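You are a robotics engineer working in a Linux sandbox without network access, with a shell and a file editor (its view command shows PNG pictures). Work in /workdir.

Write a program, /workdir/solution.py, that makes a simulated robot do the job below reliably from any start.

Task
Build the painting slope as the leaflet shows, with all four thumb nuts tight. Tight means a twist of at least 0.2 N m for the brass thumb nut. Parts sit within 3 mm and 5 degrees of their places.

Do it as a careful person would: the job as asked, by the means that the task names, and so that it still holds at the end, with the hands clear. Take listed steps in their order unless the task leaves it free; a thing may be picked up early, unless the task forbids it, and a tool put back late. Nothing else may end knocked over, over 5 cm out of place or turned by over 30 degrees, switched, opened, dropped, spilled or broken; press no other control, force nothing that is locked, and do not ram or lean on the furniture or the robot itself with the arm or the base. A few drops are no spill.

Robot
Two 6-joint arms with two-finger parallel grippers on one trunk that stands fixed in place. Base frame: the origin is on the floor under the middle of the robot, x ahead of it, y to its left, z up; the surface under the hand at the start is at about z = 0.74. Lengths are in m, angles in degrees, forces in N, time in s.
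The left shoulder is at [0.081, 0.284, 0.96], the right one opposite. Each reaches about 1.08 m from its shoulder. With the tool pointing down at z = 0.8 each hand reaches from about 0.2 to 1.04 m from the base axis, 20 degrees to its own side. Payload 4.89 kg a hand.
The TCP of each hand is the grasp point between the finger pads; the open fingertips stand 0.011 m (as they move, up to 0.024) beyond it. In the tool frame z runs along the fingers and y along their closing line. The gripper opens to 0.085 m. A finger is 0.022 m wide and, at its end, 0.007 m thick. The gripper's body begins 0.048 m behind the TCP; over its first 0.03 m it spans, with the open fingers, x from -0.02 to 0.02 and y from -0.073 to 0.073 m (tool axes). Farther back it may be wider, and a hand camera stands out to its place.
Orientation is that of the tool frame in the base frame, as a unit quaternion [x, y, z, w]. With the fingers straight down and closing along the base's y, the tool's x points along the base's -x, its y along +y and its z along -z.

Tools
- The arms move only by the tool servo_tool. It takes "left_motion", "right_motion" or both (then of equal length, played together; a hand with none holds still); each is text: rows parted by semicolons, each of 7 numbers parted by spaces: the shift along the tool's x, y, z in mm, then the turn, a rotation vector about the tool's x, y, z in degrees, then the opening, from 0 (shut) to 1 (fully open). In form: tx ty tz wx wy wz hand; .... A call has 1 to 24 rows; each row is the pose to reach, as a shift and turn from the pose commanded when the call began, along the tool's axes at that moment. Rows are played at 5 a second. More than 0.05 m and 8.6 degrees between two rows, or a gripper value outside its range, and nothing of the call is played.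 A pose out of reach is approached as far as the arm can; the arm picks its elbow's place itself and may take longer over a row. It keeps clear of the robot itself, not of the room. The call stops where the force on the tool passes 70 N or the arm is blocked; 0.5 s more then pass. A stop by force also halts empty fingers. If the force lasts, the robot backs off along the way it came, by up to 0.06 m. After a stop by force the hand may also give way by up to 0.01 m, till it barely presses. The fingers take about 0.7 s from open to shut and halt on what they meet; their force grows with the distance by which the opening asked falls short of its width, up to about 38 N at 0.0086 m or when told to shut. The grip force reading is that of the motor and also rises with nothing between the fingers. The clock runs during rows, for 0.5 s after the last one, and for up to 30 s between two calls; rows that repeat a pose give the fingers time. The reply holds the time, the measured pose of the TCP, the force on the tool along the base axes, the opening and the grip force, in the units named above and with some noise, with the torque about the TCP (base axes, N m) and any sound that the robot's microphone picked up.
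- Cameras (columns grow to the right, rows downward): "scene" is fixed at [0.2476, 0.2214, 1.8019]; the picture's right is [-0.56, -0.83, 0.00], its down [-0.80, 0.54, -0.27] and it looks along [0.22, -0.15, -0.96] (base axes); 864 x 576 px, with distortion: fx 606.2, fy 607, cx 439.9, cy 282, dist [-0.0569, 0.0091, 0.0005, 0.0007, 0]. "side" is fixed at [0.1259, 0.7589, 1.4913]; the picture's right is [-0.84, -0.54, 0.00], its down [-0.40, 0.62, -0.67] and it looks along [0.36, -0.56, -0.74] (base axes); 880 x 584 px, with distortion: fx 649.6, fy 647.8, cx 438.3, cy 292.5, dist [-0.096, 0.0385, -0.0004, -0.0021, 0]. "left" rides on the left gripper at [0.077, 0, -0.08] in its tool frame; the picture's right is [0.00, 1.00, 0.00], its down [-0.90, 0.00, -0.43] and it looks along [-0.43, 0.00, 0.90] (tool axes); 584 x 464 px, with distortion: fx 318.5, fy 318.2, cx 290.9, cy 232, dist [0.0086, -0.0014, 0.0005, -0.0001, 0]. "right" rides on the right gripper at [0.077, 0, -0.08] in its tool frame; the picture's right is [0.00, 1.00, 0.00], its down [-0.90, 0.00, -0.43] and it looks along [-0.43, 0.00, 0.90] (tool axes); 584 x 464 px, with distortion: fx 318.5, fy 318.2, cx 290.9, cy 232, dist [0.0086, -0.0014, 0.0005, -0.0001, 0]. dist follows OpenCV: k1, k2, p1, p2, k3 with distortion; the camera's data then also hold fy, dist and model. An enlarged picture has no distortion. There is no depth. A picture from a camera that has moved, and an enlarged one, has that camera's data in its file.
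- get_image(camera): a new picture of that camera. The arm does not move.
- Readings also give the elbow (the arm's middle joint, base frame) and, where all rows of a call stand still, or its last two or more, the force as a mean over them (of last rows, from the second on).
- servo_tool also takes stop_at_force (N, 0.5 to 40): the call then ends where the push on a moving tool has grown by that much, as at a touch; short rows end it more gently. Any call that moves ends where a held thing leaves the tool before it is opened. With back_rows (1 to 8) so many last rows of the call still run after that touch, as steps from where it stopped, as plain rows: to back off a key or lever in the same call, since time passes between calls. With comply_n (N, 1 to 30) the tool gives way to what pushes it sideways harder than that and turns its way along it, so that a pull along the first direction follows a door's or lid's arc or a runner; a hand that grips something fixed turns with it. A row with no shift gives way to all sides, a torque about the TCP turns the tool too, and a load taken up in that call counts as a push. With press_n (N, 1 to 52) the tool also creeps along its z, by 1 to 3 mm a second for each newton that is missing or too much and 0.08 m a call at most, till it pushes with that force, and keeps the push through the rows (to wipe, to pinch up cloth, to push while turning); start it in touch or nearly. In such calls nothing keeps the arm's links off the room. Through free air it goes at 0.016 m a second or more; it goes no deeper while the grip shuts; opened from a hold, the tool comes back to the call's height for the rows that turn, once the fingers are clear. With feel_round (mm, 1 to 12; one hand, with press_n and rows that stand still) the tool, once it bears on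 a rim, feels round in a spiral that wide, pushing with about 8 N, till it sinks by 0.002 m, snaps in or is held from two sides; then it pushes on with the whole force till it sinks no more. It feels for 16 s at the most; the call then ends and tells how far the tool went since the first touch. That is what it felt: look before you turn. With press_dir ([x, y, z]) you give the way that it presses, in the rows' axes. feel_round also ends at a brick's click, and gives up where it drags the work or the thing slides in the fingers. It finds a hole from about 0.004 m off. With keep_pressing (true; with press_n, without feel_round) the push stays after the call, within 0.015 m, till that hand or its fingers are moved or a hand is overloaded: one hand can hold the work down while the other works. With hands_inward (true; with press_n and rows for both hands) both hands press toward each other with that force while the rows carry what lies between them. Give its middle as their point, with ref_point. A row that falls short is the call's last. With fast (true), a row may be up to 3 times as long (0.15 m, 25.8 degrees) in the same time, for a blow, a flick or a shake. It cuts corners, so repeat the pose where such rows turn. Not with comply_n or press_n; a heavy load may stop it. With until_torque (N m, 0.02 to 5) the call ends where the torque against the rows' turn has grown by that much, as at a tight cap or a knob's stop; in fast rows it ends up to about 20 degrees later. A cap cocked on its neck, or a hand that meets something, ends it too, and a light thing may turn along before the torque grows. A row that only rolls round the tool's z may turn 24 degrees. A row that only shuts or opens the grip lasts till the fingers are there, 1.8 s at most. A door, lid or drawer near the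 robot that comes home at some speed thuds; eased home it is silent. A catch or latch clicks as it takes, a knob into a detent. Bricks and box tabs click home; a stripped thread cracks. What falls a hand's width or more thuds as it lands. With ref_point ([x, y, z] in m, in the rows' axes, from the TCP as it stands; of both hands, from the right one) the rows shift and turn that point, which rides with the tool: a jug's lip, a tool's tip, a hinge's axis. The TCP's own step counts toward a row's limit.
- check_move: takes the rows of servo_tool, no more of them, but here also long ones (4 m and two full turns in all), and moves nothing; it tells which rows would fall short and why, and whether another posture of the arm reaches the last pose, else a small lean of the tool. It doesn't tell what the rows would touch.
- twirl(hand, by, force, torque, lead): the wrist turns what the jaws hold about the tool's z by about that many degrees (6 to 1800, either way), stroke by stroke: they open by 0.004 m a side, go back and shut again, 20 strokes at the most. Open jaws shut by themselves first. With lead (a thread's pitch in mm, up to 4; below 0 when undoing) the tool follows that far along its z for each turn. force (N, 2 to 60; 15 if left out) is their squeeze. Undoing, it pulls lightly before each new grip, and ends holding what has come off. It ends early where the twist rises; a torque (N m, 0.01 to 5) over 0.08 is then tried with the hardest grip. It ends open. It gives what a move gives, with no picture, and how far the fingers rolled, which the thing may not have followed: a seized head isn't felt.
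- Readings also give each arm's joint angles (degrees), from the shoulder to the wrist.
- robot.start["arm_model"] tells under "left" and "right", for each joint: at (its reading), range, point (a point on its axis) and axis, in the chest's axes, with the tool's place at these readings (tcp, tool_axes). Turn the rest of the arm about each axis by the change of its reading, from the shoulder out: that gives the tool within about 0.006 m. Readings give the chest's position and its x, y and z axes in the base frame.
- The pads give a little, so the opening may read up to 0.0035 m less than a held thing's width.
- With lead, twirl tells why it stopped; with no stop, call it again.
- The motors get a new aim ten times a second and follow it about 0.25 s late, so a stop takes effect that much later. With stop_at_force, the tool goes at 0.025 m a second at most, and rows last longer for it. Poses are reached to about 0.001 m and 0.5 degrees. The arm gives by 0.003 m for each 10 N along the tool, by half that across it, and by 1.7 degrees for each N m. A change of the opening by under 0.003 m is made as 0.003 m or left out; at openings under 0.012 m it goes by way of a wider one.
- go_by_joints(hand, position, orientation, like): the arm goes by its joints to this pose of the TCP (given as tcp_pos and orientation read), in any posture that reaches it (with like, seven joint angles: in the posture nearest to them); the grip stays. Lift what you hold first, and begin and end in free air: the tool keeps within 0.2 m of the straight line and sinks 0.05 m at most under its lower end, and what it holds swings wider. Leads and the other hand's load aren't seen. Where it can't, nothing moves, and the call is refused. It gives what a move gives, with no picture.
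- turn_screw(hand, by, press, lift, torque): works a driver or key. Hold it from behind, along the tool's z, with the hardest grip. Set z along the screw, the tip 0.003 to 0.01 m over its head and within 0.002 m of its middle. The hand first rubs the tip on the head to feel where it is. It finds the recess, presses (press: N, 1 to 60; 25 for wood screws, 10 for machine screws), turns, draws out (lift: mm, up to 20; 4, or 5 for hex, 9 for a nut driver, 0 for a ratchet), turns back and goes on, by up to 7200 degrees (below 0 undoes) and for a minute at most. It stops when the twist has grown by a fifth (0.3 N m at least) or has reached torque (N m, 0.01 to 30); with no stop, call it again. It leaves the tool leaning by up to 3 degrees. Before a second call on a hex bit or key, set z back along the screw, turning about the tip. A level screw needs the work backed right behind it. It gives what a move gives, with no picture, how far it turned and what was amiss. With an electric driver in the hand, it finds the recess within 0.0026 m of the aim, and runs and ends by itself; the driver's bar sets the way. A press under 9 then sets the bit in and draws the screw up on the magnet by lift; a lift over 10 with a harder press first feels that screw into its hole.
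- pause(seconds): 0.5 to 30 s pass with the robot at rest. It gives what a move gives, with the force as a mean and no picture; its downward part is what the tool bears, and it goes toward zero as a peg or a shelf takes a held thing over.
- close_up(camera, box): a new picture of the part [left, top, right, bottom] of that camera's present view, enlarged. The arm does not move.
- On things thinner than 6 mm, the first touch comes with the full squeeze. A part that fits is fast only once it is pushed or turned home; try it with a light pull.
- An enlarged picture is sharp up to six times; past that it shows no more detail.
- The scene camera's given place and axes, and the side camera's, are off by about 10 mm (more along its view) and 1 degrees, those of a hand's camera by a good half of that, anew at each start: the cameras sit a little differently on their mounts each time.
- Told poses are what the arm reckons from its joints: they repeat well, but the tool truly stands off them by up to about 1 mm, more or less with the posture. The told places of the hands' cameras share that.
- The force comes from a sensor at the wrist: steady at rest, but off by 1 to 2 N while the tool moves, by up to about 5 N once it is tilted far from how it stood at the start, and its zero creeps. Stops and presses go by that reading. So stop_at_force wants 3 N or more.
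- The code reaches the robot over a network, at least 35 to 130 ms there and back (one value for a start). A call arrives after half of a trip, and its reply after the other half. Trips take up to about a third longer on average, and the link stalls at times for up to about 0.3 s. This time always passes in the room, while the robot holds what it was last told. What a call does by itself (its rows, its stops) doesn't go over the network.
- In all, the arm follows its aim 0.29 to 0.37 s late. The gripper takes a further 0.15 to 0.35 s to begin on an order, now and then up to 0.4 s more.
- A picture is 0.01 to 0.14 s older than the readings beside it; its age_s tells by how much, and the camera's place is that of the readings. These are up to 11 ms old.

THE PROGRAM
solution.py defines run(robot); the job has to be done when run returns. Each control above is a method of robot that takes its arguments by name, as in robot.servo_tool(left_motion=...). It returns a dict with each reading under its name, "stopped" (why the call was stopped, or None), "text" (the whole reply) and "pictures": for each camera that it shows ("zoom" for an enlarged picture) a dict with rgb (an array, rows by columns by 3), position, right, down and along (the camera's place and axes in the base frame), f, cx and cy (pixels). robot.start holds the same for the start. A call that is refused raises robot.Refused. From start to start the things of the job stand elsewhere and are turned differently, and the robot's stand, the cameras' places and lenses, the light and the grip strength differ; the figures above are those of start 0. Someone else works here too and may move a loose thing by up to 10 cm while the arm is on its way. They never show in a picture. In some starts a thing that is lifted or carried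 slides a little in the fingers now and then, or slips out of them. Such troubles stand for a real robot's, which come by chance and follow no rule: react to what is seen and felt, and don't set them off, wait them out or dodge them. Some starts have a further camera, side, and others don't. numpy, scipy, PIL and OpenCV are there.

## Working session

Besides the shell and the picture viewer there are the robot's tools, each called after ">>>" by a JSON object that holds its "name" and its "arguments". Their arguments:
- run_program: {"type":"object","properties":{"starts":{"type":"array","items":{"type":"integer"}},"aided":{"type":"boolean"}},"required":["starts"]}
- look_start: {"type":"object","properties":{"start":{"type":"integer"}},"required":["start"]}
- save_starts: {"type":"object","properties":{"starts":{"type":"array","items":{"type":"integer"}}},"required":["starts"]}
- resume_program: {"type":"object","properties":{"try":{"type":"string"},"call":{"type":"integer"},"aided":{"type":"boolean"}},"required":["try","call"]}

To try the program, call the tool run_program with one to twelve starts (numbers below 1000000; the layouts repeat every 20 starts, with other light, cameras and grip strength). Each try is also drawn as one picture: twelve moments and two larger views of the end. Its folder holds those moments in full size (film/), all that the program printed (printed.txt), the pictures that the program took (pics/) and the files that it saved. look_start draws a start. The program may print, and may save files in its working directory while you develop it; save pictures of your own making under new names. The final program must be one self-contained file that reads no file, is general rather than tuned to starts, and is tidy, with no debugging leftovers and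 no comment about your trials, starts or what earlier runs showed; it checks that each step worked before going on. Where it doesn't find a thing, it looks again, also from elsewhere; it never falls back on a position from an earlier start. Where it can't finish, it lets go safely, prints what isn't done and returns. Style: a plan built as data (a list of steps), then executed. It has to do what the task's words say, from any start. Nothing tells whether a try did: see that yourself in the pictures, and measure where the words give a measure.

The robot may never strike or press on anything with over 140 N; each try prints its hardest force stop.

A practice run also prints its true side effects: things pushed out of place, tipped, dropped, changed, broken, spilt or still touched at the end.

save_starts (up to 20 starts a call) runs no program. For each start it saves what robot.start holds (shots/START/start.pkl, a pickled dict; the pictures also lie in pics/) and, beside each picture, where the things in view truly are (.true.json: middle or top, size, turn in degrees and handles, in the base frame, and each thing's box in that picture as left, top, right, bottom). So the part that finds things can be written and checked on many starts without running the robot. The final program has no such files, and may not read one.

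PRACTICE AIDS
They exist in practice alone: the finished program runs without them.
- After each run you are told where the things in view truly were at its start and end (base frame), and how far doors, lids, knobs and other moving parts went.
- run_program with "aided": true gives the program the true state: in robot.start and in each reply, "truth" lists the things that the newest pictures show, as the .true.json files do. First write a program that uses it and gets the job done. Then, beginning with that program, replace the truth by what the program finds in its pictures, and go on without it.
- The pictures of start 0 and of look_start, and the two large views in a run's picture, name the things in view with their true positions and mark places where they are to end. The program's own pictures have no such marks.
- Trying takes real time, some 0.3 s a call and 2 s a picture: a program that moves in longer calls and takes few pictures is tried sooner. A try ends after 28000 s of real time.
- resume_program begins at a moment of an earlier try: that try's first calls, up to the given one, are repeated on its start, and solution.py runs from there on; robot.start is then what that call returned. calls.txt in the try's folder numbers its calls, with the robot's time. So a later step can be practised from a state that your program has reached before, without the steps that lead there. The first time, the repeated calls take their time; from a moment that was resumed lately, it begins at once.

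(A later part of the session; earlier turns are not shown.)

View /workdir/runs/042_start644/film.png

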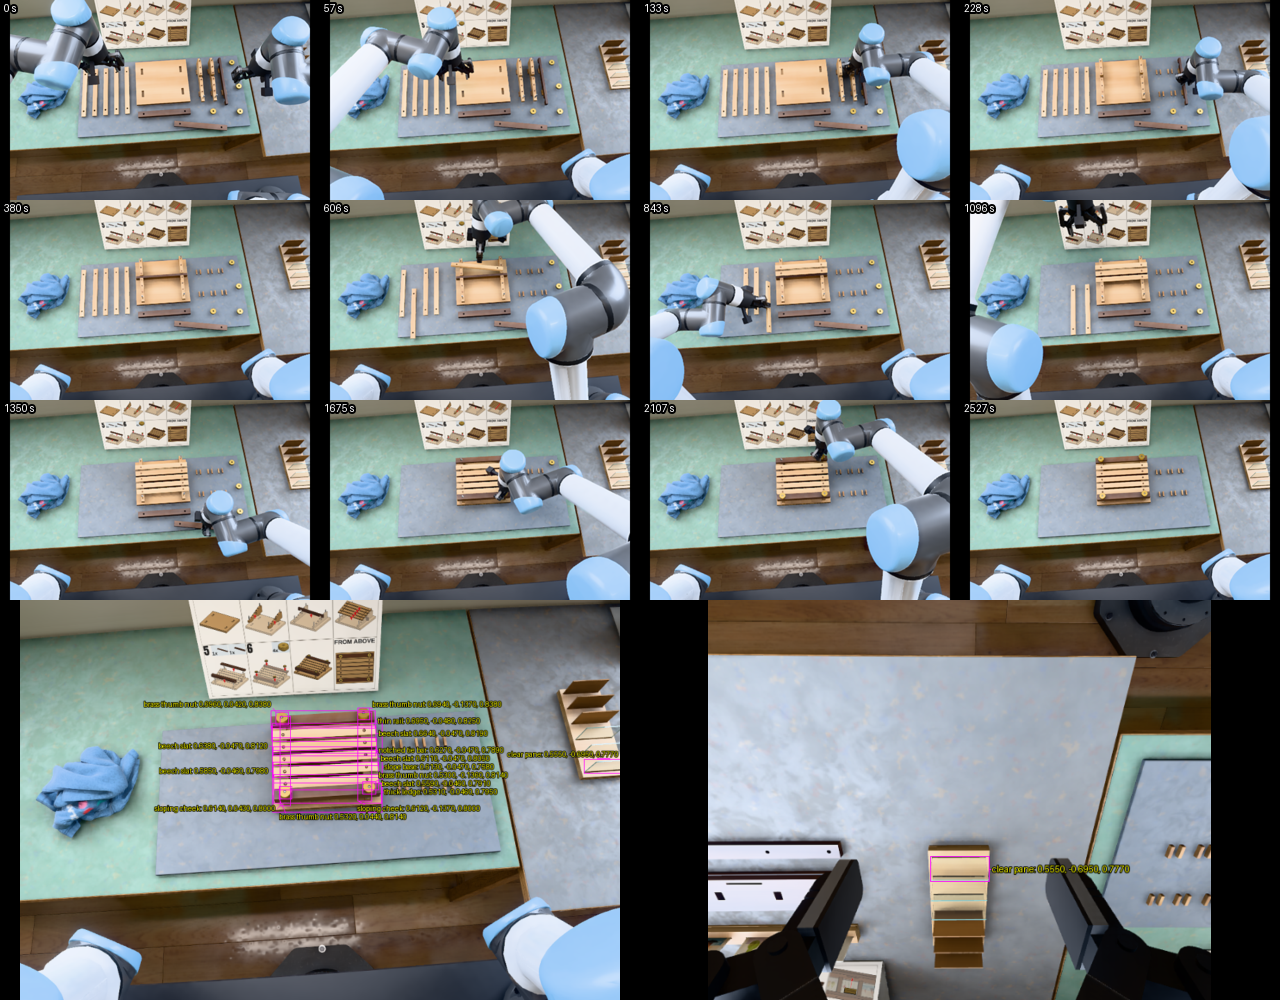

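>>> {"name": "run_program", "arguments": {"starts": [650,651,652,653,654,655,656,657,658,659], "aided": false}}

```text
start 650: the program ran to its end; ended at 2284 s after 696 calls; force stops 0; side effects: none; picture: runs/043_start650/film.png
truly, at the start (base frame, m): slope base middle [0.72, 0.084, 0.758], turned 93.0 degrees; sloping cheek middle [0.7, -0.07, 0.793], turned -90.0 degrees; sloping cheek middle [0.7, -0.125, 0.793], turned -90.0 degrees; notched tie bar middle [0.7, -0.175, 0.761], turned 0.0 degrees; beech slat middle [0.564, 0.255, 0.753], turned 1.0 degrees; beech slat middle [0.69, 0.317, 0.753], turned 0.0 degrees; beech slat middle [0.69, 0.366, 0.753], turned 0.0 degrees; beech slat middle [0.69, 0.415, 0.753], turned 0.0 degrees; beech slat middle [0.743, 0.479, 0.753], turned 164.0 degrees; thick ledge middle [0.565, 0.105, 0.761], turned -90.0 degrees; thin rail middle [0.512, 0.105, 0.755], turned -90.0 degrees; brass thumb nut middle [0.55, -0.23, 0.756], turned 90.0 degrees; brass thumb nut middle [0.569, -0.136, 0.756], turned -133.0 degrees; brass thumb nut middle [0.652, -0.255, 0.756], turned -122.0 degrees; brass thumb nut middle [0.509, -0.087, 0.756], turned -69.0 degrees; blue painting shirt middle [0.695, 0.65, 0.77], its own corners (two of the hem, then the upper outer ends) [[0.772, 0.629, 0.742], [0.706, 0.679, 0.744], [0.707, 0.736, 0.741], [0.75, 0.561, 0.741]], the middle of its top edge [0.596, 0.675, 0.749], 18% lying open
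truly, at the end (base frame, m): slope base middle [0.719, 0.084, 0.758], turned 93.0 degrees; sloping cheek middle [0.724, -0.005, 0.8], turned -87.0 degrees; sloping cheek middle [0.714, 0.174, 0.8], turned -87.0 degrees; notched tie bar middle [0.733, 0.085, 0.789], turned 93.0 degrees; beech slat middle [0.77, 0.087, 0.819], turned -87.0 degrees; beech slat middle [0.717, 0.084, 0.805], turned -87.0 degrees; beech slat middle [0.665, 0.081, 0.791], turned -87.0 degrees; beech slat middle [0.744, 0.085, 0.812], turned -87.0 degrees; beech slat middle [0.691, 0.082, 0.798], turned 93.0 degrees; thick ledge middle [0.637, 0.079, 0.795], turned -87.0 degrees; thin rail middle [0.801, 0.089, 0.825], turned -87.0 degrees; brass thumb nut middle [0.642, -0.01, 0.814], turned 119.0 degrees; brass thumb nut middle [0.632, 0.169, 0.814], turned -113.0 degrees; brass thumb nut middle [0.806, -0.001, 0.838], turned -92.0 degrees; brass thumb nut middle [0.796, 0.179, 0.838], turned -45.0 degrees; clear pane middle [0.655, -0.545, 0.777], turned -90.0 degrees
cheek 1: the cheek did not come up
cheek 1: the left arm was stopped: stopped in row 3 (left hand): the held thing left the tool; the commanded pose is now the measured one
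cheek 1: in place
cheek 2: in place
tie bar: in place
slat 1: in place
slat 2: in place
slat 3: the left arm was stopped: stopped in row 3 (left hand): the held thing left the tool; the commanded pose is now the measured one
slat 3: in place
slat 4: in place
slat 5: the left arm was stopped: stopped in row 1 (left hand): the held thing left the tool; the commanded pose is now the measured one
slat 5: in place
thin rail: in place
thick ledge: in place
thumb nut 1: in place
thumb nut 2: in place
thumb nut 3: in place
thumb nut 4: in place
The painting slope is built.

start 651: the program ran to its end; ended at 1725 s after 496 calls; force stops 0; side effects: none; picture: runs/043_start651/film.png
truly, at the start (base frame, m): slope base middle [0.715, 0.105, 0.758], turned -90.0 degrees; sloping cheek middle [0.7, -0.07, 0.793], turned -90.0 degrees; sloping cheek middle [0.7, -0.125, 0.793], turned -90.0 degrees; notched tie bar middle [0.743, -0.176, 0.761], turned 0.0 degrees; beech slat middle [0.724, 0.267, 0.753], turned -6.0 degrees; beech slat middle [0.607, 0.314, 0.753], turned 179.0 degrees; beech slat middle [0.803, 0.365, 0.753], turned -3.0 degrees; beech slat middle [0.69, 0.415, 0.753], turned 0.0 degrees; beech slat middle [0.756, 0.493, 0.753], turned -173.0 degrees; thick ledge middle [0.565, 0.105, 0.761], turned -90.0 degrees; thin rail middle [0.512, 0.105, 0.755], turned -90.0 degrees; brass thumb nut middle [0.55, -0.23, 0.756], turned 90.0 degrees; brass thumb nut middle [0.795, -0.28, 0.749], turned -60.0 degrees; brass thumb nut middle [0.682, -0.219, 0.756], turned -172.0 degrees; brass thumb nut middle [0.51, -0.042, 0.756], turned -20.0 degrees; clear pane middle [0.655, -0.545, 0.777], turned -90.0 degrees
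truly, at the end (base frame, m): slope base middle [0.715, 0.105, 0.758], turned -90.0 degrees; sloping cheek middle [0.715, 0.195, 0.8], turned -90.0 degrees; sloping cheek middle [0.715, 0.015, 0.8], turned -90.0 degrees; notched tie bar middle [0.728, 0.105, 0.789], turned 90.0 degrees; beech slat middle [0.661, 0.105, 0.791], turned -90.0 degrees; beech slat middle [0.766, 0.105, 0.819], turned 90.0 degrees; beech slat middle [0.713, 0.105, 0.805], turned -90.0 degrees; beech slat middle [0.74, 0.105, 0.812], turned -90.0 degrees; beech slat middle [0.687, 0.105, 0.798], turned 90.0 degrees; thick ledge middle [0.633, 0.105, 0.795], turned -90.0 degrees; thin rail middle [0.797, 0.105, 0.825], turned -90.0 degrees; brass thumb nut middle [0.633, 0.015, 0.814], turned 114.0 degrees; brass thumb nut middle [0.797, 0.195, 0.838], turned -41.0 degrees; brass thumb nut middle [0.797, 0.015, 0.838], turned -144.0 degrees; brass thumb nut middle [0.633, 0.195, 0.814], turned 8.0 degrees; clear pane middle [0.655, -0.545, 0.777], turned -90.0 degrees
cheek 1: in place
cheek 2: in place
tie bar: in place
slat 1: in place
slat 2: in place
slat 3: in place
slat 4: in place
slat 5: in place
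thin rail: in place
thick ledge: in place
thumb nut 1: in place
thumb nut 2: in place
thumb nut 3: in place
thumb nut 4: in place
The painting slope is built.

start 652: the program ran to its end; ended at 1675 s after 479 calls; force stops 0; side effects: none; picture: runs/043_start652/film.png
truly, at the start (base frame, m): slope base middle [0.649, 0.025, 0.757], turned -5.0 degrees; sloping cheek middle [0.6, -0.175, 0.793], turned -89.0 degrees; sloping cheek middle [0.6, -0.23, 0.793], turned -89.0 degrees; notched tie bar middle [0.601, -0.28, 0.761], turned 1.0 degrees; beech slat middle [0.586, 0.163, 0.753], turned 1.0 degrees; beech slat middle [0.586, 0.212, 0.753], turned 1.0 degrees; beech slat middle [0.585, 0.261, 0.753], turned 1.0 degrees; beech slat middle [0.585, 0.31, 0.753], turned 1.0 degrees; beech slat middle [0.584, 0.359, 0.753], turned 1.0 degrees; thick ledge middle [0.463, -0.002, 0.761], turned -89.0 degrees; thin rail middle [0.41, -0.002, 0.755], turned -89.0 degrees; brass thumb nut middle [0.451, -0.337, 0.756], turned 91.0 degrees; brass thumb nut middle [0.656, -0.336, 0.756], turned 95.0 degrees; brass thumb nut middle [0.581, -0.335, 0.756], turned 91.0 degrees; brass thumb nut middle [0.389, -0.301, 0.756], turned -13.0 degrees; leaflet middle [0.91, -0.085, 0.873], turned -87.0 degrees
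truly, at the end (base frame, m): slope base middle [0.648, 0.019, 0.757], turned -6.0 degrees; sloping cheek middle [0.738, 0.009, 0.798], turned -6.0 degrees; sloping cheek middle [0.559, 0.028, 0.8], turned -6.0 degrees; notched tie bar middle [0.65, 0.032, 0.788], turned -6.0 degrees; beech slat middle [0.643, -0.035, 0.79], turned -6.0 degrees; beech slat middle [0.646, -0.009, 0.797], turned -6.0 degrees; beech slat middle [0.648, 0.017, 0.804], turned -6.0 degrees; beech slat middle [0.651, 0.043, 0.811], turned -6.0 degrees; beech slat middle [0.654, 0.069, 0.818], turned -6.0 degrees; thick ledge middle [0.64, -0.063, 0.794], turned 174.0 degrees; thin rail middle [0.657, 0.1, 0.824], turned -6.0 degrees; brass thumb nut middle [0.551, -0.054, 0.814], turned 117.0 degrees; brass thumb nut middle [0.568, 0.109, 0.838], turned 114.0 degrees; brass thumb nut middle [0.747, 0.091, 0.836], turned 123.0 degrees; brass thumb nut middle [0.729, -0.072, 0.812], turned 12.0 degrees; clear pane middle [0.555, -0.645, 0.777], turned -90.0 degrees
cheek 1: in place
cheek 2: in place
tie bar: in place
slat 1: in place
slat 2: in place
slat 3: in place
slat 4: in place
slat 5: in place
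thin rail: in place
thick ledge: in place
thumb nut 1: in place
thumb nut 2: in place
thumb nut 3: in place
thumb nut 4: in place
The painting slope is built.

start 653: the program ran to its end; ended at 2048 s after 661 calls; force stops 0; side effects: none; picture: runs/043_start653/film.png
truly, at the start (base frame, m): slope base middle [0.659, -0.057, 0.758], turned 20.0 degrees; sloping cheek middle [0.6, -0.22, 0.793], turned -90.0 degrees; sloping cheek middle [0.6, -0.275, 0.793], turned -90.0 degrees; notched tie bar middle [0.6, -0.325, 0.761], turned 0.0 degrees; beech slat middle [0.59, 0.118, 0.753], turned 0.0 degrees; beech slat middle [0.664, 0.359, 0.744], turned -179.0 degrees; beech slat middle [0.498, 0.2, 0.753], turned -5.0 degrees; beech slat middle [0.59, 0.265, 0.753], turned 0.0 degrees; beech slat middle [0.59, 0.314, 0.753], turned 0.0 degrees; thick ledge middle [0.465, -0.045, 0.761], turned -90.0 degrees; thin rail middle [0.412, -0.045, 0.755], turned -90.0 degrees; brass thumb nut middle [0.45, -0.38, 0.756], turned 90.0 degrees; brass thumb nut middle [0.678, -0.429, 0.749], turned 19.0 degrees; brass thumb nut middle [0.568, -0.394, 0.756], turned -62.0 degrees; brass thumb nut middle [0.694, -0.37, 0.756], turned 69.0 degrees; grey drawing board middle [0.56, -0.04, 0.748], turned -90.0 degrees
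truly, at the end (base frame, m): slope base middle [0.659, -0.056, 0.758], turned 20.0 degrees; sloping cheek middle [0.574, -0.088, 0.8], turned -160.0 degrees; sloping cheek middle [0.743, -0.025, 0.8], turned -160.0 degrees; notched tie bar middle [0.663, -0.069, 0.789], turned 20.0 degrees; beech slat middle [0.649, -0.03, 0.798], turned 20.0 degrees; beech slat middle [0.64, -0.006, 0.791], turned -160.0 degrees; beech slat middle [0.676, -0.104, 0.819], turned 20.0 degrees; beech slat middle [0.658, -0.055, 0.805], turned 20.0 degrees; beech slat middle [0.667, -0.08, 0.812], turned 20.0 degrees; thick ledge middle [0.63, 0.021, 0.795], turned -160.0 degrees; thin rail middle [0.686, -0.133, 0.825], turned -160.0 degrees; brass thumb nut middle [0.546, -0.011, 0.814], turned 111.0 degrees; brass thumb nut middle [0.771, -0.102, 0.838], turned -3.0 degrees; brass thumb nut middle [0.715, 0.051, 0.814], turned -28.0 degrees; brass thumb nut middle [0.603, -0.165, 0.838], turned 101.0 degrees; clear pane middle [0.555, -0.695, 0.777], turned -90.0 degrees
cheek 1: in place
cheek 2: in place
tie bar: in place
slat 1: in place
slat 2: in place
slat 3: in place
slat 4: the left arm was stopped: stopped in row 3 (left hand): the held thing left the tool; the commanded pose is now the measured one
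slat 4: in place
slat 5: in place
thin rail: in place
thick ledge: in place
thumb nut 1: in place
thumb nut 2: in place
thumb nut 3: in place
thumb nut 4: the right arm was stopped: stopped in row 3 (right hand): the held thing left the tool; the commanded pose is now the measured one
thumb nut 4: the nut is not where it was seen
thumb nut 4: in place
The painting slope is built.

start 654: the program ran to its end; ended at 1638 s after 497 calls; force stops 0; side effects: none; picture: runs/043_start654/film.png
truly, at the start (base frame, m): slope base middle [0.66, 0.1, 0.758], turned -90.0 degrees; sloping cheek middle [0.646, -0.075, 0.793], turned -90.0 degrees; sloping cheek middle [0.646, -0.13, 0.793], turned -90.0 degrees; notched tie bar middle [0.647, -0.18, 0.761], turned 0.0 degrees; beech slat middle [0.634, 0.263, 0.753], turned 0.0 degrees; beech slat middle [0.633, 0.312, 0.753], turned 0.0 degrees; beech slat middle [0.633, 0.361, 0.753], turned 0.0 degrees; beech slat middle [0.633, 0.41, 0.753], turned 0.0 degrees; beech slat middle [0.633, 0.459, 0.753], turned 0.0 degrees; thick ledge middle [0.51, 0.099, 0.761], turned -90.0 degrees; thin rail middle [0.457, 0.098, 0.755], turned -90.0 degrees; brass thumb nut middle [0.497, -0.236, 0.756], turned 90.0 degrees; brass thumb nut middle [0.484, -0.107, 0.756], turned 80.0 degrees; brass thumb nut middle [0.615, -0.23, 0.756], turned -114.0 degrees; brass thumb nut middle [0.692, -0.253, 0.756], turned 148.0 degrees; grey drawing board middle [0.605, 0.104, 0.748], turned -90.0 degrees
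truly, at the end (base frame, m): slope base middle [0.661, 0.098, 0.758], turned -90.0 degrees; sloping cheek middle [0.661, 0.188, 0.8], turned -90.0 degrees; sloping cheek middle [0.66, 0.008, 0.8], turned -90.0 degrees; notched tie bar middle [0.674, 0.098, 0.789], turned 90.0 degrees; beech slat middle [0.607, 0.098, 0.791], turned -90.0 degrees; beech slat middle [0.633, 0.098, 0.798], turned -90.0 degrees; beech slat middle [0.659, 0.098, 0.805], turned -90.0 degrees; beech slat middle [0.685, 0.098, 0.812], turned -90.0 degrees; beech slat middle [0.712, 0.098, 0.819], turned -90.0 degrees; thick ledge middle [0.579, 0.098, 0.795], turned -90.0 degrees; thin rail middle [0.742, 0.097, 0.825], turned -90.0 degrees; brass thumb nut middle [0.578, 0.009, 0.814], turned 114.0 degrees; brass thumb nut middle [0.579, 0.188, 0.814], turned 97.0 degrees; brass thumb nut middle [0.742, 0.008, 0.838], turned -87.0 degrees; brass thumb nut middle [0.743, 0.188, 0.838], turned 174.0 degrees; clear pane middle [0.605, -0.545, 0.777], turned -90.0 degrees
cheek 1: in place
cheek 2: in place
tie bar: in place
slat 1: in place
slat 2: in place
slat 3: in place
slat 4: in place
slat 5: in place
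thin rail: in place
thick ledge: in place
thumb nut 1: in place
thumb nut 2: in place
thumb nut 3: in place
thumb nut 4: in place
The painting slope is built.

start 655: the program ran to its end; ended at 1682 s after 498 calls; force stops 0; side effects: none; picture: runs/043_start655/film.png
truly, at the start (base frame, m): slope base middle [0.621, 0.057, 0.758], turned -90.0 degrees; sloping cheek middle [0.607, -0.118, 0.793], turned -90.0 degrees; sloping cheek middle [0.607, -0.173, 0.793], turned -90.0 degrees; notched tie bar middle [0.372, -0.331, 0.745], turned 95.0 degrees; beech slat middle [0.595, 0.22, 0.753], turned 0.0 degrees; beech slat middle [0.594, 0.269, 0.753], turned 0.0 degrees; beech slat middle [0.594, 0.318, 0.753], turned 0.0 degrees; beech slat middle [0.594, 0.367, 0.753], turned 0.0 degrees; beech slat middle [0.593, 0.416, 0.753], turned 0.0 degrees; thick ledge middle [0.471, 0.056, 0.761], turned -90.0 degrees; thin rail middle [0.418, 0.056, 0.755], turned -90.0 degrees; brass thumb nut middle [0.458, -0.279, 0.756], turned 90.0 degrees; brass thumb nut middle [0.522, -0.252, 0.756], turned 136.0 degrees; brass thumb nut middle [0.588, -0.278, 0.756], turned 90.0 degrees; brass thumb nut middle [0.63, -0.212, 0.756], turned -163.0 degrees; grey drawing board middle [0.566, 0.062, 0.748], turned -90.0 degrees
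truly, at the end (base frame, m): slope base middle [0.618, 0.058, 0.758], turned -90.0 degrees; sloping cheek middle [0.619, 0.147, 0.8], turned -90.0 degrees; sloping cheek middle [0.618, -0.032, 0.8], turned -91.0 degrees; notched tie bar middle [0.631, 0.058, 0.789], turned -90.0 degrees; beech slat middle [0.564, 0.058, 0.791], turned -90.0 degrees; beech slat middle [0.59, 0.058, 0.798], turned -90.0 degrees; beech slat middle [0.616, 0.057, 0.805], turned -90.0 degrees; beech slat middle [0.643, 0.057, 0.812], turned -90.0 degrees; beech slat middle [0.669, 0.057, 0.819], turned -90.0 degrees; thick ledge middle [0.536, 0.058, 0.795], turned -90.0 degrees; thin rail middle [0.7, 0.057, 0.825], turned -91.0 degrees; brass thumb nut middle [0.536, -0.031, 0.814], turned 111.0 degrees; brass thumb nut middle [0.537, 0.148, 0.814], turned 157.0 degrees; brass thumb nut middle [0.7, -0.033, 0.838], turned 114.0 degrees; brass thumb nut middle [0.701, 0.147, 0.838], turned -140.0 degrees; clear pane middle [0.555, -0.595, 0.777], turned -90.0 degrees
cheek 1: in place
cheek 2: in place
tie bar: in place
slat 1: in place
slat 2: in place
slat 3: in place
slat 4: in place
slat 5: in place
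thin rail: in place
thick ledge: in place
thumb nut 1: in place
thumb nut 2: in place
thumb nut 3: in place
thumb nut 4: in place
The painting slope is built.

start 656: the program ran to its end; ended at 1675 s after 489 calls; force stops 0; side effects: none; picture: runs/043_start656/film.png
truly, at the start (base frame, m): slope base middle [0.749, 0.138, 0.757], turned -82.0 degrees; sloping cheek middle [0.65, -0.02, 0.793], turned -90.0 degrees; sloping cheek middle [0.65, -0.075, 0.793], turned -90.0 degrees; notched tie bar middle [0.591, -0.105, 0.761], turned -178.0 degrees; beech slat middle [0.64, 0.318, 0.753], turned 0.0 degrees; beech slat middle [0.64, 0.367, 0.753], turned 0.0 degrees; beech slat middle [0.64, 0.416, 0.753], turned 0.0 degrees; beech slat middle [0.64, 0.465, 0.753], turned 0.0 degrees; beech slat middle [0.66, 0.545, 0.752], turned -167.0 degrees; thick ledge middle [0.515, 0.155, 0.761], turned -90.0 degrees; thin rail middle [0.462, 0.155, 0.755], turned -90.0 degrees; brass thumb nut middle [0.5, -0.18, 0.756], turned 90.0 degrees; brass thumb nut middle [0.683, -0.197, 0.756], turned -119.0 degrees; brass thumb nut middle [0.62, -0.161, 0.756], turned 99.0 degrees; brass thumb nut middle [0.784, -0.203, 0.756], turned 132.0 degrees; clear pane middle [0.647, -0.495, 0.777], turned -90.0 degrees
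truly, at the end (base frame, m): slope base middle [0.751, 0.137, 0.757], turned -83.0 degrees; sloping cheek middle [0.74, 0.226, 0.799], turned -83.0 degrees; sloping cheek middle [0.763, 0.048, 0.799], turned -83.0 degrees; notched tie bar middle [0.765, 0.138, 0.787], turned 97.0 degrees; beech slat middle [0.75, 0.136, 0.804], turned -83.0 degrees; beech slat middle [0.724, 0.133, 0.798], turned -83.0 degrees; beech slat middle [0.802, 0.143, 0.817], turned -83.0 degrees; beech slat middle [0.776, 0.139, 0.811], turned -83.0 degrees; beech slat middle [0.698, 0.13, 0.791], turned 97.0 degrees; thick ledge middle [0.67, 0.126, 0.795], turned -83.0 degrees; thin rail middle [0.833, 0.147, 0.822], turned -83.0 degrees; brass thumb nut middle [0.682, 0.037, 0.814], turned 100.0 degrees; brass thumb nut middle [0.845, 0.058, 0.835], turned -102.0 degrees; brass thumb nut middle [0.659, 0.216, 0.814], turned 111.0 degrees; brass thumb nut middle [0.823, 0.236, 0.836], turned 139.0 degrees; blue painting shirt middle [0.645, 0.7, 0.77], its own corners (two of the hem, then the upper outer ends) [[0.722, 0.679, 0.742], [0.656, 0.729, 0.744], [0.657, 0.786, 0.741], [0.7, 0.611, 0.741]], the middle of its top edge [0.546, 0.725, 0.749], 18% lying open
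cheek 1: in place
cheek 2: in place
tie bar: in place
slat 1: in place
slat 2: in place
slat 3: in place
slat 4: in place
slat 5: in place
thin rail: in place
thick ledge: in place
thumb nut 1: in place
thumb nut 2: in place
thumb nut 3: in place
thumb nut 4: in place
The painting slope is built.

start 657: the program ran to its end; ended at 1643 s after 480 calls; force stops 0; side effects: none; picture: runs/043_start657/film.png
truly, at the start (base frame, m): slope base middle [0.731, 0.036, 0.757], turned 1.0 degrees; sloping cheek middle [0.647, -0.115, 0.793], turned -88.0 degrees; sloping cheek middle [0.648, -0.17, 0.793], turned -88.0 degrees; notched tie bar middle [0.65, -0.22, 0.761], turned 2.0 degrees; beech slat middle [0.627, 0.222, 0.753], turned 2.0 degrees; beech slat middle [0.545, 0.275, 0.753], turned 1.0 degrees; beech slat middle [0.624, 0.32, 0.753], turned 2.0 degrees; beech slat middle [0.639, 0.366, 0.753], turned 6.0 degrees; beech slat middle [0.577, 0.418, 0.753], turned 0.0 degrees; thick ledge middle [0.507, 0.056, 0.761], turned -88.0 degrees; thin rail middle [0.454, 0.054, 0.755], turned -88.0 degrees; brass thumb nut middle [0.501, -0.279, 0.756], turned 92.0 degrees; brass thumb nut middle [0.439, -0.186, 0.756], turned 101.0 degrees; brass thumb nut middle [0.631, -0.276, 0.756], turned 92.0 degrees; brass thumb nut middle [0.48, -0.16, 0.756], turned -81.0 degrees; blue painting shirt middle [0.645, 0.6, 0.77], its own corners (two of the hem, then the upper outer ends) [[0.722, 0.579, 0.742], [0.656, 0.629, 0.744], [0.657, 0.686, 0.741], [0.7, 0.511, 0.741]], the middle of its top edge [0.546, 0.625, 0.749], 18% lying open
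truly, at the end (base frame, m): slope base middle [0.73, 0.036, 0.757], turned 0.0 degrees; sloping cheek middle [0.641, 0.035, 0.8], turned -180.0 degrees; sloping cheek middle [0.821, 0.037, 0.798], turned -180.0 degrees; notched tie bar middle [0.731, 0.023, 0.788], turned 1.0 degrees; beech slat middle [0.731, 0.09, 0.79], turned 1.0 degrees; beech slat middle [0.732, -0.015, 0.818], turned 1.0 degrees; beech slat middle [0.732, 0.038, 0.804], turned 1.0 degrees; beech slat middle [0.731, 0.064, 0.797], turned 1.0 degrees; beech slat middle [0.732, 0.011, 0.811], turned 1.0 degrees; thick ledge middle [0.73, 0.118, 0.794], turned 0.0 degrees; thin rail middle [0.732, -0.045, 0.824], turned 1.0 degrees; brass thumb nut middle [0.641, 0.117, 0.814], turned 117.0 degrees; brass thumb nut middle [0.642, -0.047, 0.838], turned 131.0 degrees; brass thumb nut middle [0.822, -0.045, 0.836], turned 118.0 degrees; brass thumb nut middle [0.821, 0.119, 0.811], turned -61.0 degrees; clear pane middle [0.605, -0.595, 0.777], turned -90.0 degrees
cheek 1: in place
cheek 2: in place
tie bar: in place
slat 1: in place
slat 2: in place
slat 3: in place
slat 4: in place
slat 5: in place
thin rail: in place
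thick ledge: in place
thumb nut 1: in place
thumb nut 2: in place
thumb nut 3: in place
thumb nut 4: in place
The painting slope is built.

start 658: the program ran to its end; ended at 1701 s after 505 calls; force stops 0; side effects: none; picture: runs/043_start658/film.png
truly, at the start (base frame, m): slope base middle [0.665, -0.045, 0.758], turned -90.0 degrees; sloping cheek middle [0.65, -0.22, 0.793], turned -90.0 degrees; sloping cheek middle [0.65, -0.275, 0.793], turned -90.0 degrees; notched tie bar middle [0.65, -0.325, 0.761], turned 0.0 degrees; beech slat middle [0.64, 0.118, 0.753], turned 0.0 degrees; beech slat middle [0.64, 0.167, 0.753], turned 0.0 degrees; beech slat middle [0.64, 0.216, 0.753], turned 0.0 degrees; beech slat middle [0.64, 0.265, 0.753], turned 0.0 degrees; beech slat middle [0.579, 0.33, 0.753], turned -166.0 degrees; thick ledge middle [0.515, -0.045, 0.761], turned -90.0 degrees; thin rail middle [0.455, 0.031, 0.755], turned 99.0 degrees; brass thumb nut middle [0.5, -0.38, 0.756], turned 90.0 degrees; brass thumb nut middle [0.425, -0.236, 0.75], turned -83.0 degrees; brass thumb nut middle [0.63, -0.38, 0.756], turned 90.0 degrees; brass thumb nut middle [0.647, -0.43, 0.753], turned 174.0 degrees; grey drawing board middle [0.61, -0.04, 0.748], turned -90.0 degrees
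truly, at the end (base frame, m): slope base middle [0.663, -0.048, 0.758], turned -90.0 degrees; sloping cheek middle [0.663, -0.138, 0.8], turned -90.0 degrees; sloping cheek middle [0.663, 0.042, 0.8], turned -90.0 degrees; notched tie bar middle [0.676, -0.048, 0.789], turned 90.0 degrees; beech slat middle [0.609, -0.048, 0.791], turned -90.0 degrees; beech slat middle [0.635, -0.048, 0.798], turned -90.0 degrees; beech slat middle [0.661, -0.048, 0.805], turned -90.0 degrees; beech slat middle [0.687, -0.048, 0.812], turned -90.0 degrees; beech slat middle [0.714, -0.048, 0.819], turned 90.0 degrees; thick ledge middle [0.58, -0.048, 0.795], turned -90.0 degrees; thin rail middle [0.744, -0.048, 0.825], turned 90.0 degrees; brass thumb nut middle [0.581, -0.137, 0.814], turned 119.0 degrees; brass thumb nut middle [0.745, -0.138, 0.838], turned -49.0 degrees; brass thumb nut middle [0.581, 0.042, 0.814], turned 112.0 degrees; brass thumb nut middle [0.745, 0.042, 0.838], turned 33.0 degrees; clear pane middle [0.605, -0.695, 0.777], turned -90.0 degrees
cheek 1: in place
cheek 2: in place
tie bar: in place
slat 1: in place
slat 2: in place
slat 3: in place
slat 4: in place
slat 5: in place
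thin rail: in place
thick ledge: in place
thumb nut 1: in place
thumb nut 2: in place
thumb nut 3: in place
thumb nut 4: in place
The painting slope is built.

start 659: the program ran to its end; ended at 1703 s after 492 calls; force stops 0; side effects: none; picture: runs/043_start659/film.png
truly, at the start (base frame, m): slope base middle [0.721, 0.098, 0.758], turned 77.0 degrees; sloping cheek middle [0.658, -0.063, 0.793], turned -90.0 degrees; sloping cheek middle [0.658, -0.118, 0.793], turned -90.0 degrees; notched tie bar middle [0.659, -0.168, 0.761], turned 0.0 degrees; beech slat middle [0.645, 0.275, 0.753], turned 0.0 degrees; beech slat middle [0.645, 0.324, 0.753], turned 0.0 degrees; beech slat middle [0.644, 0.373, 0.753], turned 0.0 degrees; beech slat middle [0.644, 0.422, 0.753], turned 0.0 degrees; beech slat middle [0.644, 0.471, 0.753], turned 0.0 degrees; thick ledge middle [0.521, 0.111, 0.761], turned -90.0 degrees; thin rail middle [0.463, 0.187, 0.755], turned -79.0 degrees; brass thumb nut middle [0.509, -0.224, 0.756], turned 90.0 degrees; brass thumb nut middle [0.69, -0.225, 0.756], turned -4.0 degrees; brass thumb nut middle [0.62, -0.261, 0.756], turned -143.0 degrees; brass thumb nut middle [0.775, -0.21, 0.756], turned 127.0 degrees; blue painting shirt middle [0.645, 0.65, 0.77], its own corners (two of the hem, then the upper outer ends) [[0.722, 0.629, 0.742], [0.656, 0.679, 0.744], [0.657, 0.736, 0.741], [0.7, 0.561, 0.741]], the middle of its top edge [0.546, 0.675, 0.749], 18% lying open
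truly, at the end (base frame, m): slope base middle [0.721, 0.098, 0.758], turned 77.0 degrees; sloping cheek middle [0.741, 0.185, 0.8], turned -103.0 degrees; sloping cheek middle [0.701, 0.01, 0.8], turned -103.0 degrees; notched tie bar middle [0.734, 0.095, 0.789], turned 77.0 degrees; beech slat middle [0.668, 0.11, 0.791], turned 77.0 degrees; beech slat middle [0.719, 0.098, 0.805], turned 77.0 degrees; beech slat middle [0.745, 0.092, 0.812], turned 77.0 degrees; beech slat middle [0.77, 0.086, 0.819], turned 77.0 degrees; beech slat middle [0.693, 0.104, 0.798], turned 77.0 degrees; thick ledge middle [0.64, 0.116, 0.795], turned 77.0 degrees; thin rail middle [0.8, 0.079, 0.825], turned 77.0 degrees; brass thumb nut middle [0.621, 0.028, 0.814], turned 115.0 degrees; brass thumb nut middle [0.78, -0.008, 0.838], turned 23.0 degrees; brass thumb nut middle [0.661, 0.203, 0.814], turned -123.0 degrees; brass thumb nut middle [0.821, 0.167, 0.838], turned 158.0 degrees; clear pane middle [0.605, -0.545, 0.777], turned -90.0 degrees
cheek 1: in place
cheek 2: in place
tie bar: in place
slat 1: in place
slat 2: in place
slat 3: in place
slat 4: in place
slat 5: in place
thin rail: in place
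thick ledge: in place
thumb nut 1: in place
thumb nut 2: in place
thumb nut 3: in place
thumb nut 4: in place
The painting slope is built.
```

```bash
cd /workdir; cmp solution.py runs/043_start659/solution.py && cmp solution.py runs/042_start640/solution.py && echo same-as-tested
grep -nE "open\(|pickle|import os|import sys|truth|imwrite|note\(|TODO|debug|build: drop" solution.py; grep -nE "^(import|from) " solution.py; grep -n "print(" solution.py
echo ---; grep -niE "#.*(trial|start [0-9]|earlier run|tried on|showed)" solution.py
echo ---; for k in "left the tool" "did not come up" "missed" "force on the tool changed" "where it was seen" "is built"; do echo "$k: $(cat runs/04[23]_*/printed.txt | grep -c "$k") in $(grep -l "$k" runs/04[23]_*/printed.txt | wc -l) tries"; done
```

```text
same-as-tested
7:import contextlib
8:import functools
9:import itertools
10:import re
11:from dataclasses import dataclass
13:import cv2
14:import numpy as np
15:from scipy.spatial import ConvexHull, cKDTree
16:from scipy.spatial.transform import Rotation
2006:                print(f"{steps[0].name}: in place")
2015:            print(f"{steps[0].name if steps else 'last check'}: {setback}")
2025:    print("Not done: " + ", ".join(undone) if undone else "The painting slope is built.")
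---
---
left the tool: 14 in 6 tries
did not come up: 4 in 4 tries
missed: 2 in 1 tries
force on the tool changed: 1 in 1 tries
where it was seen: 5 in 5 tries
is built: 20 in 20 tries
```

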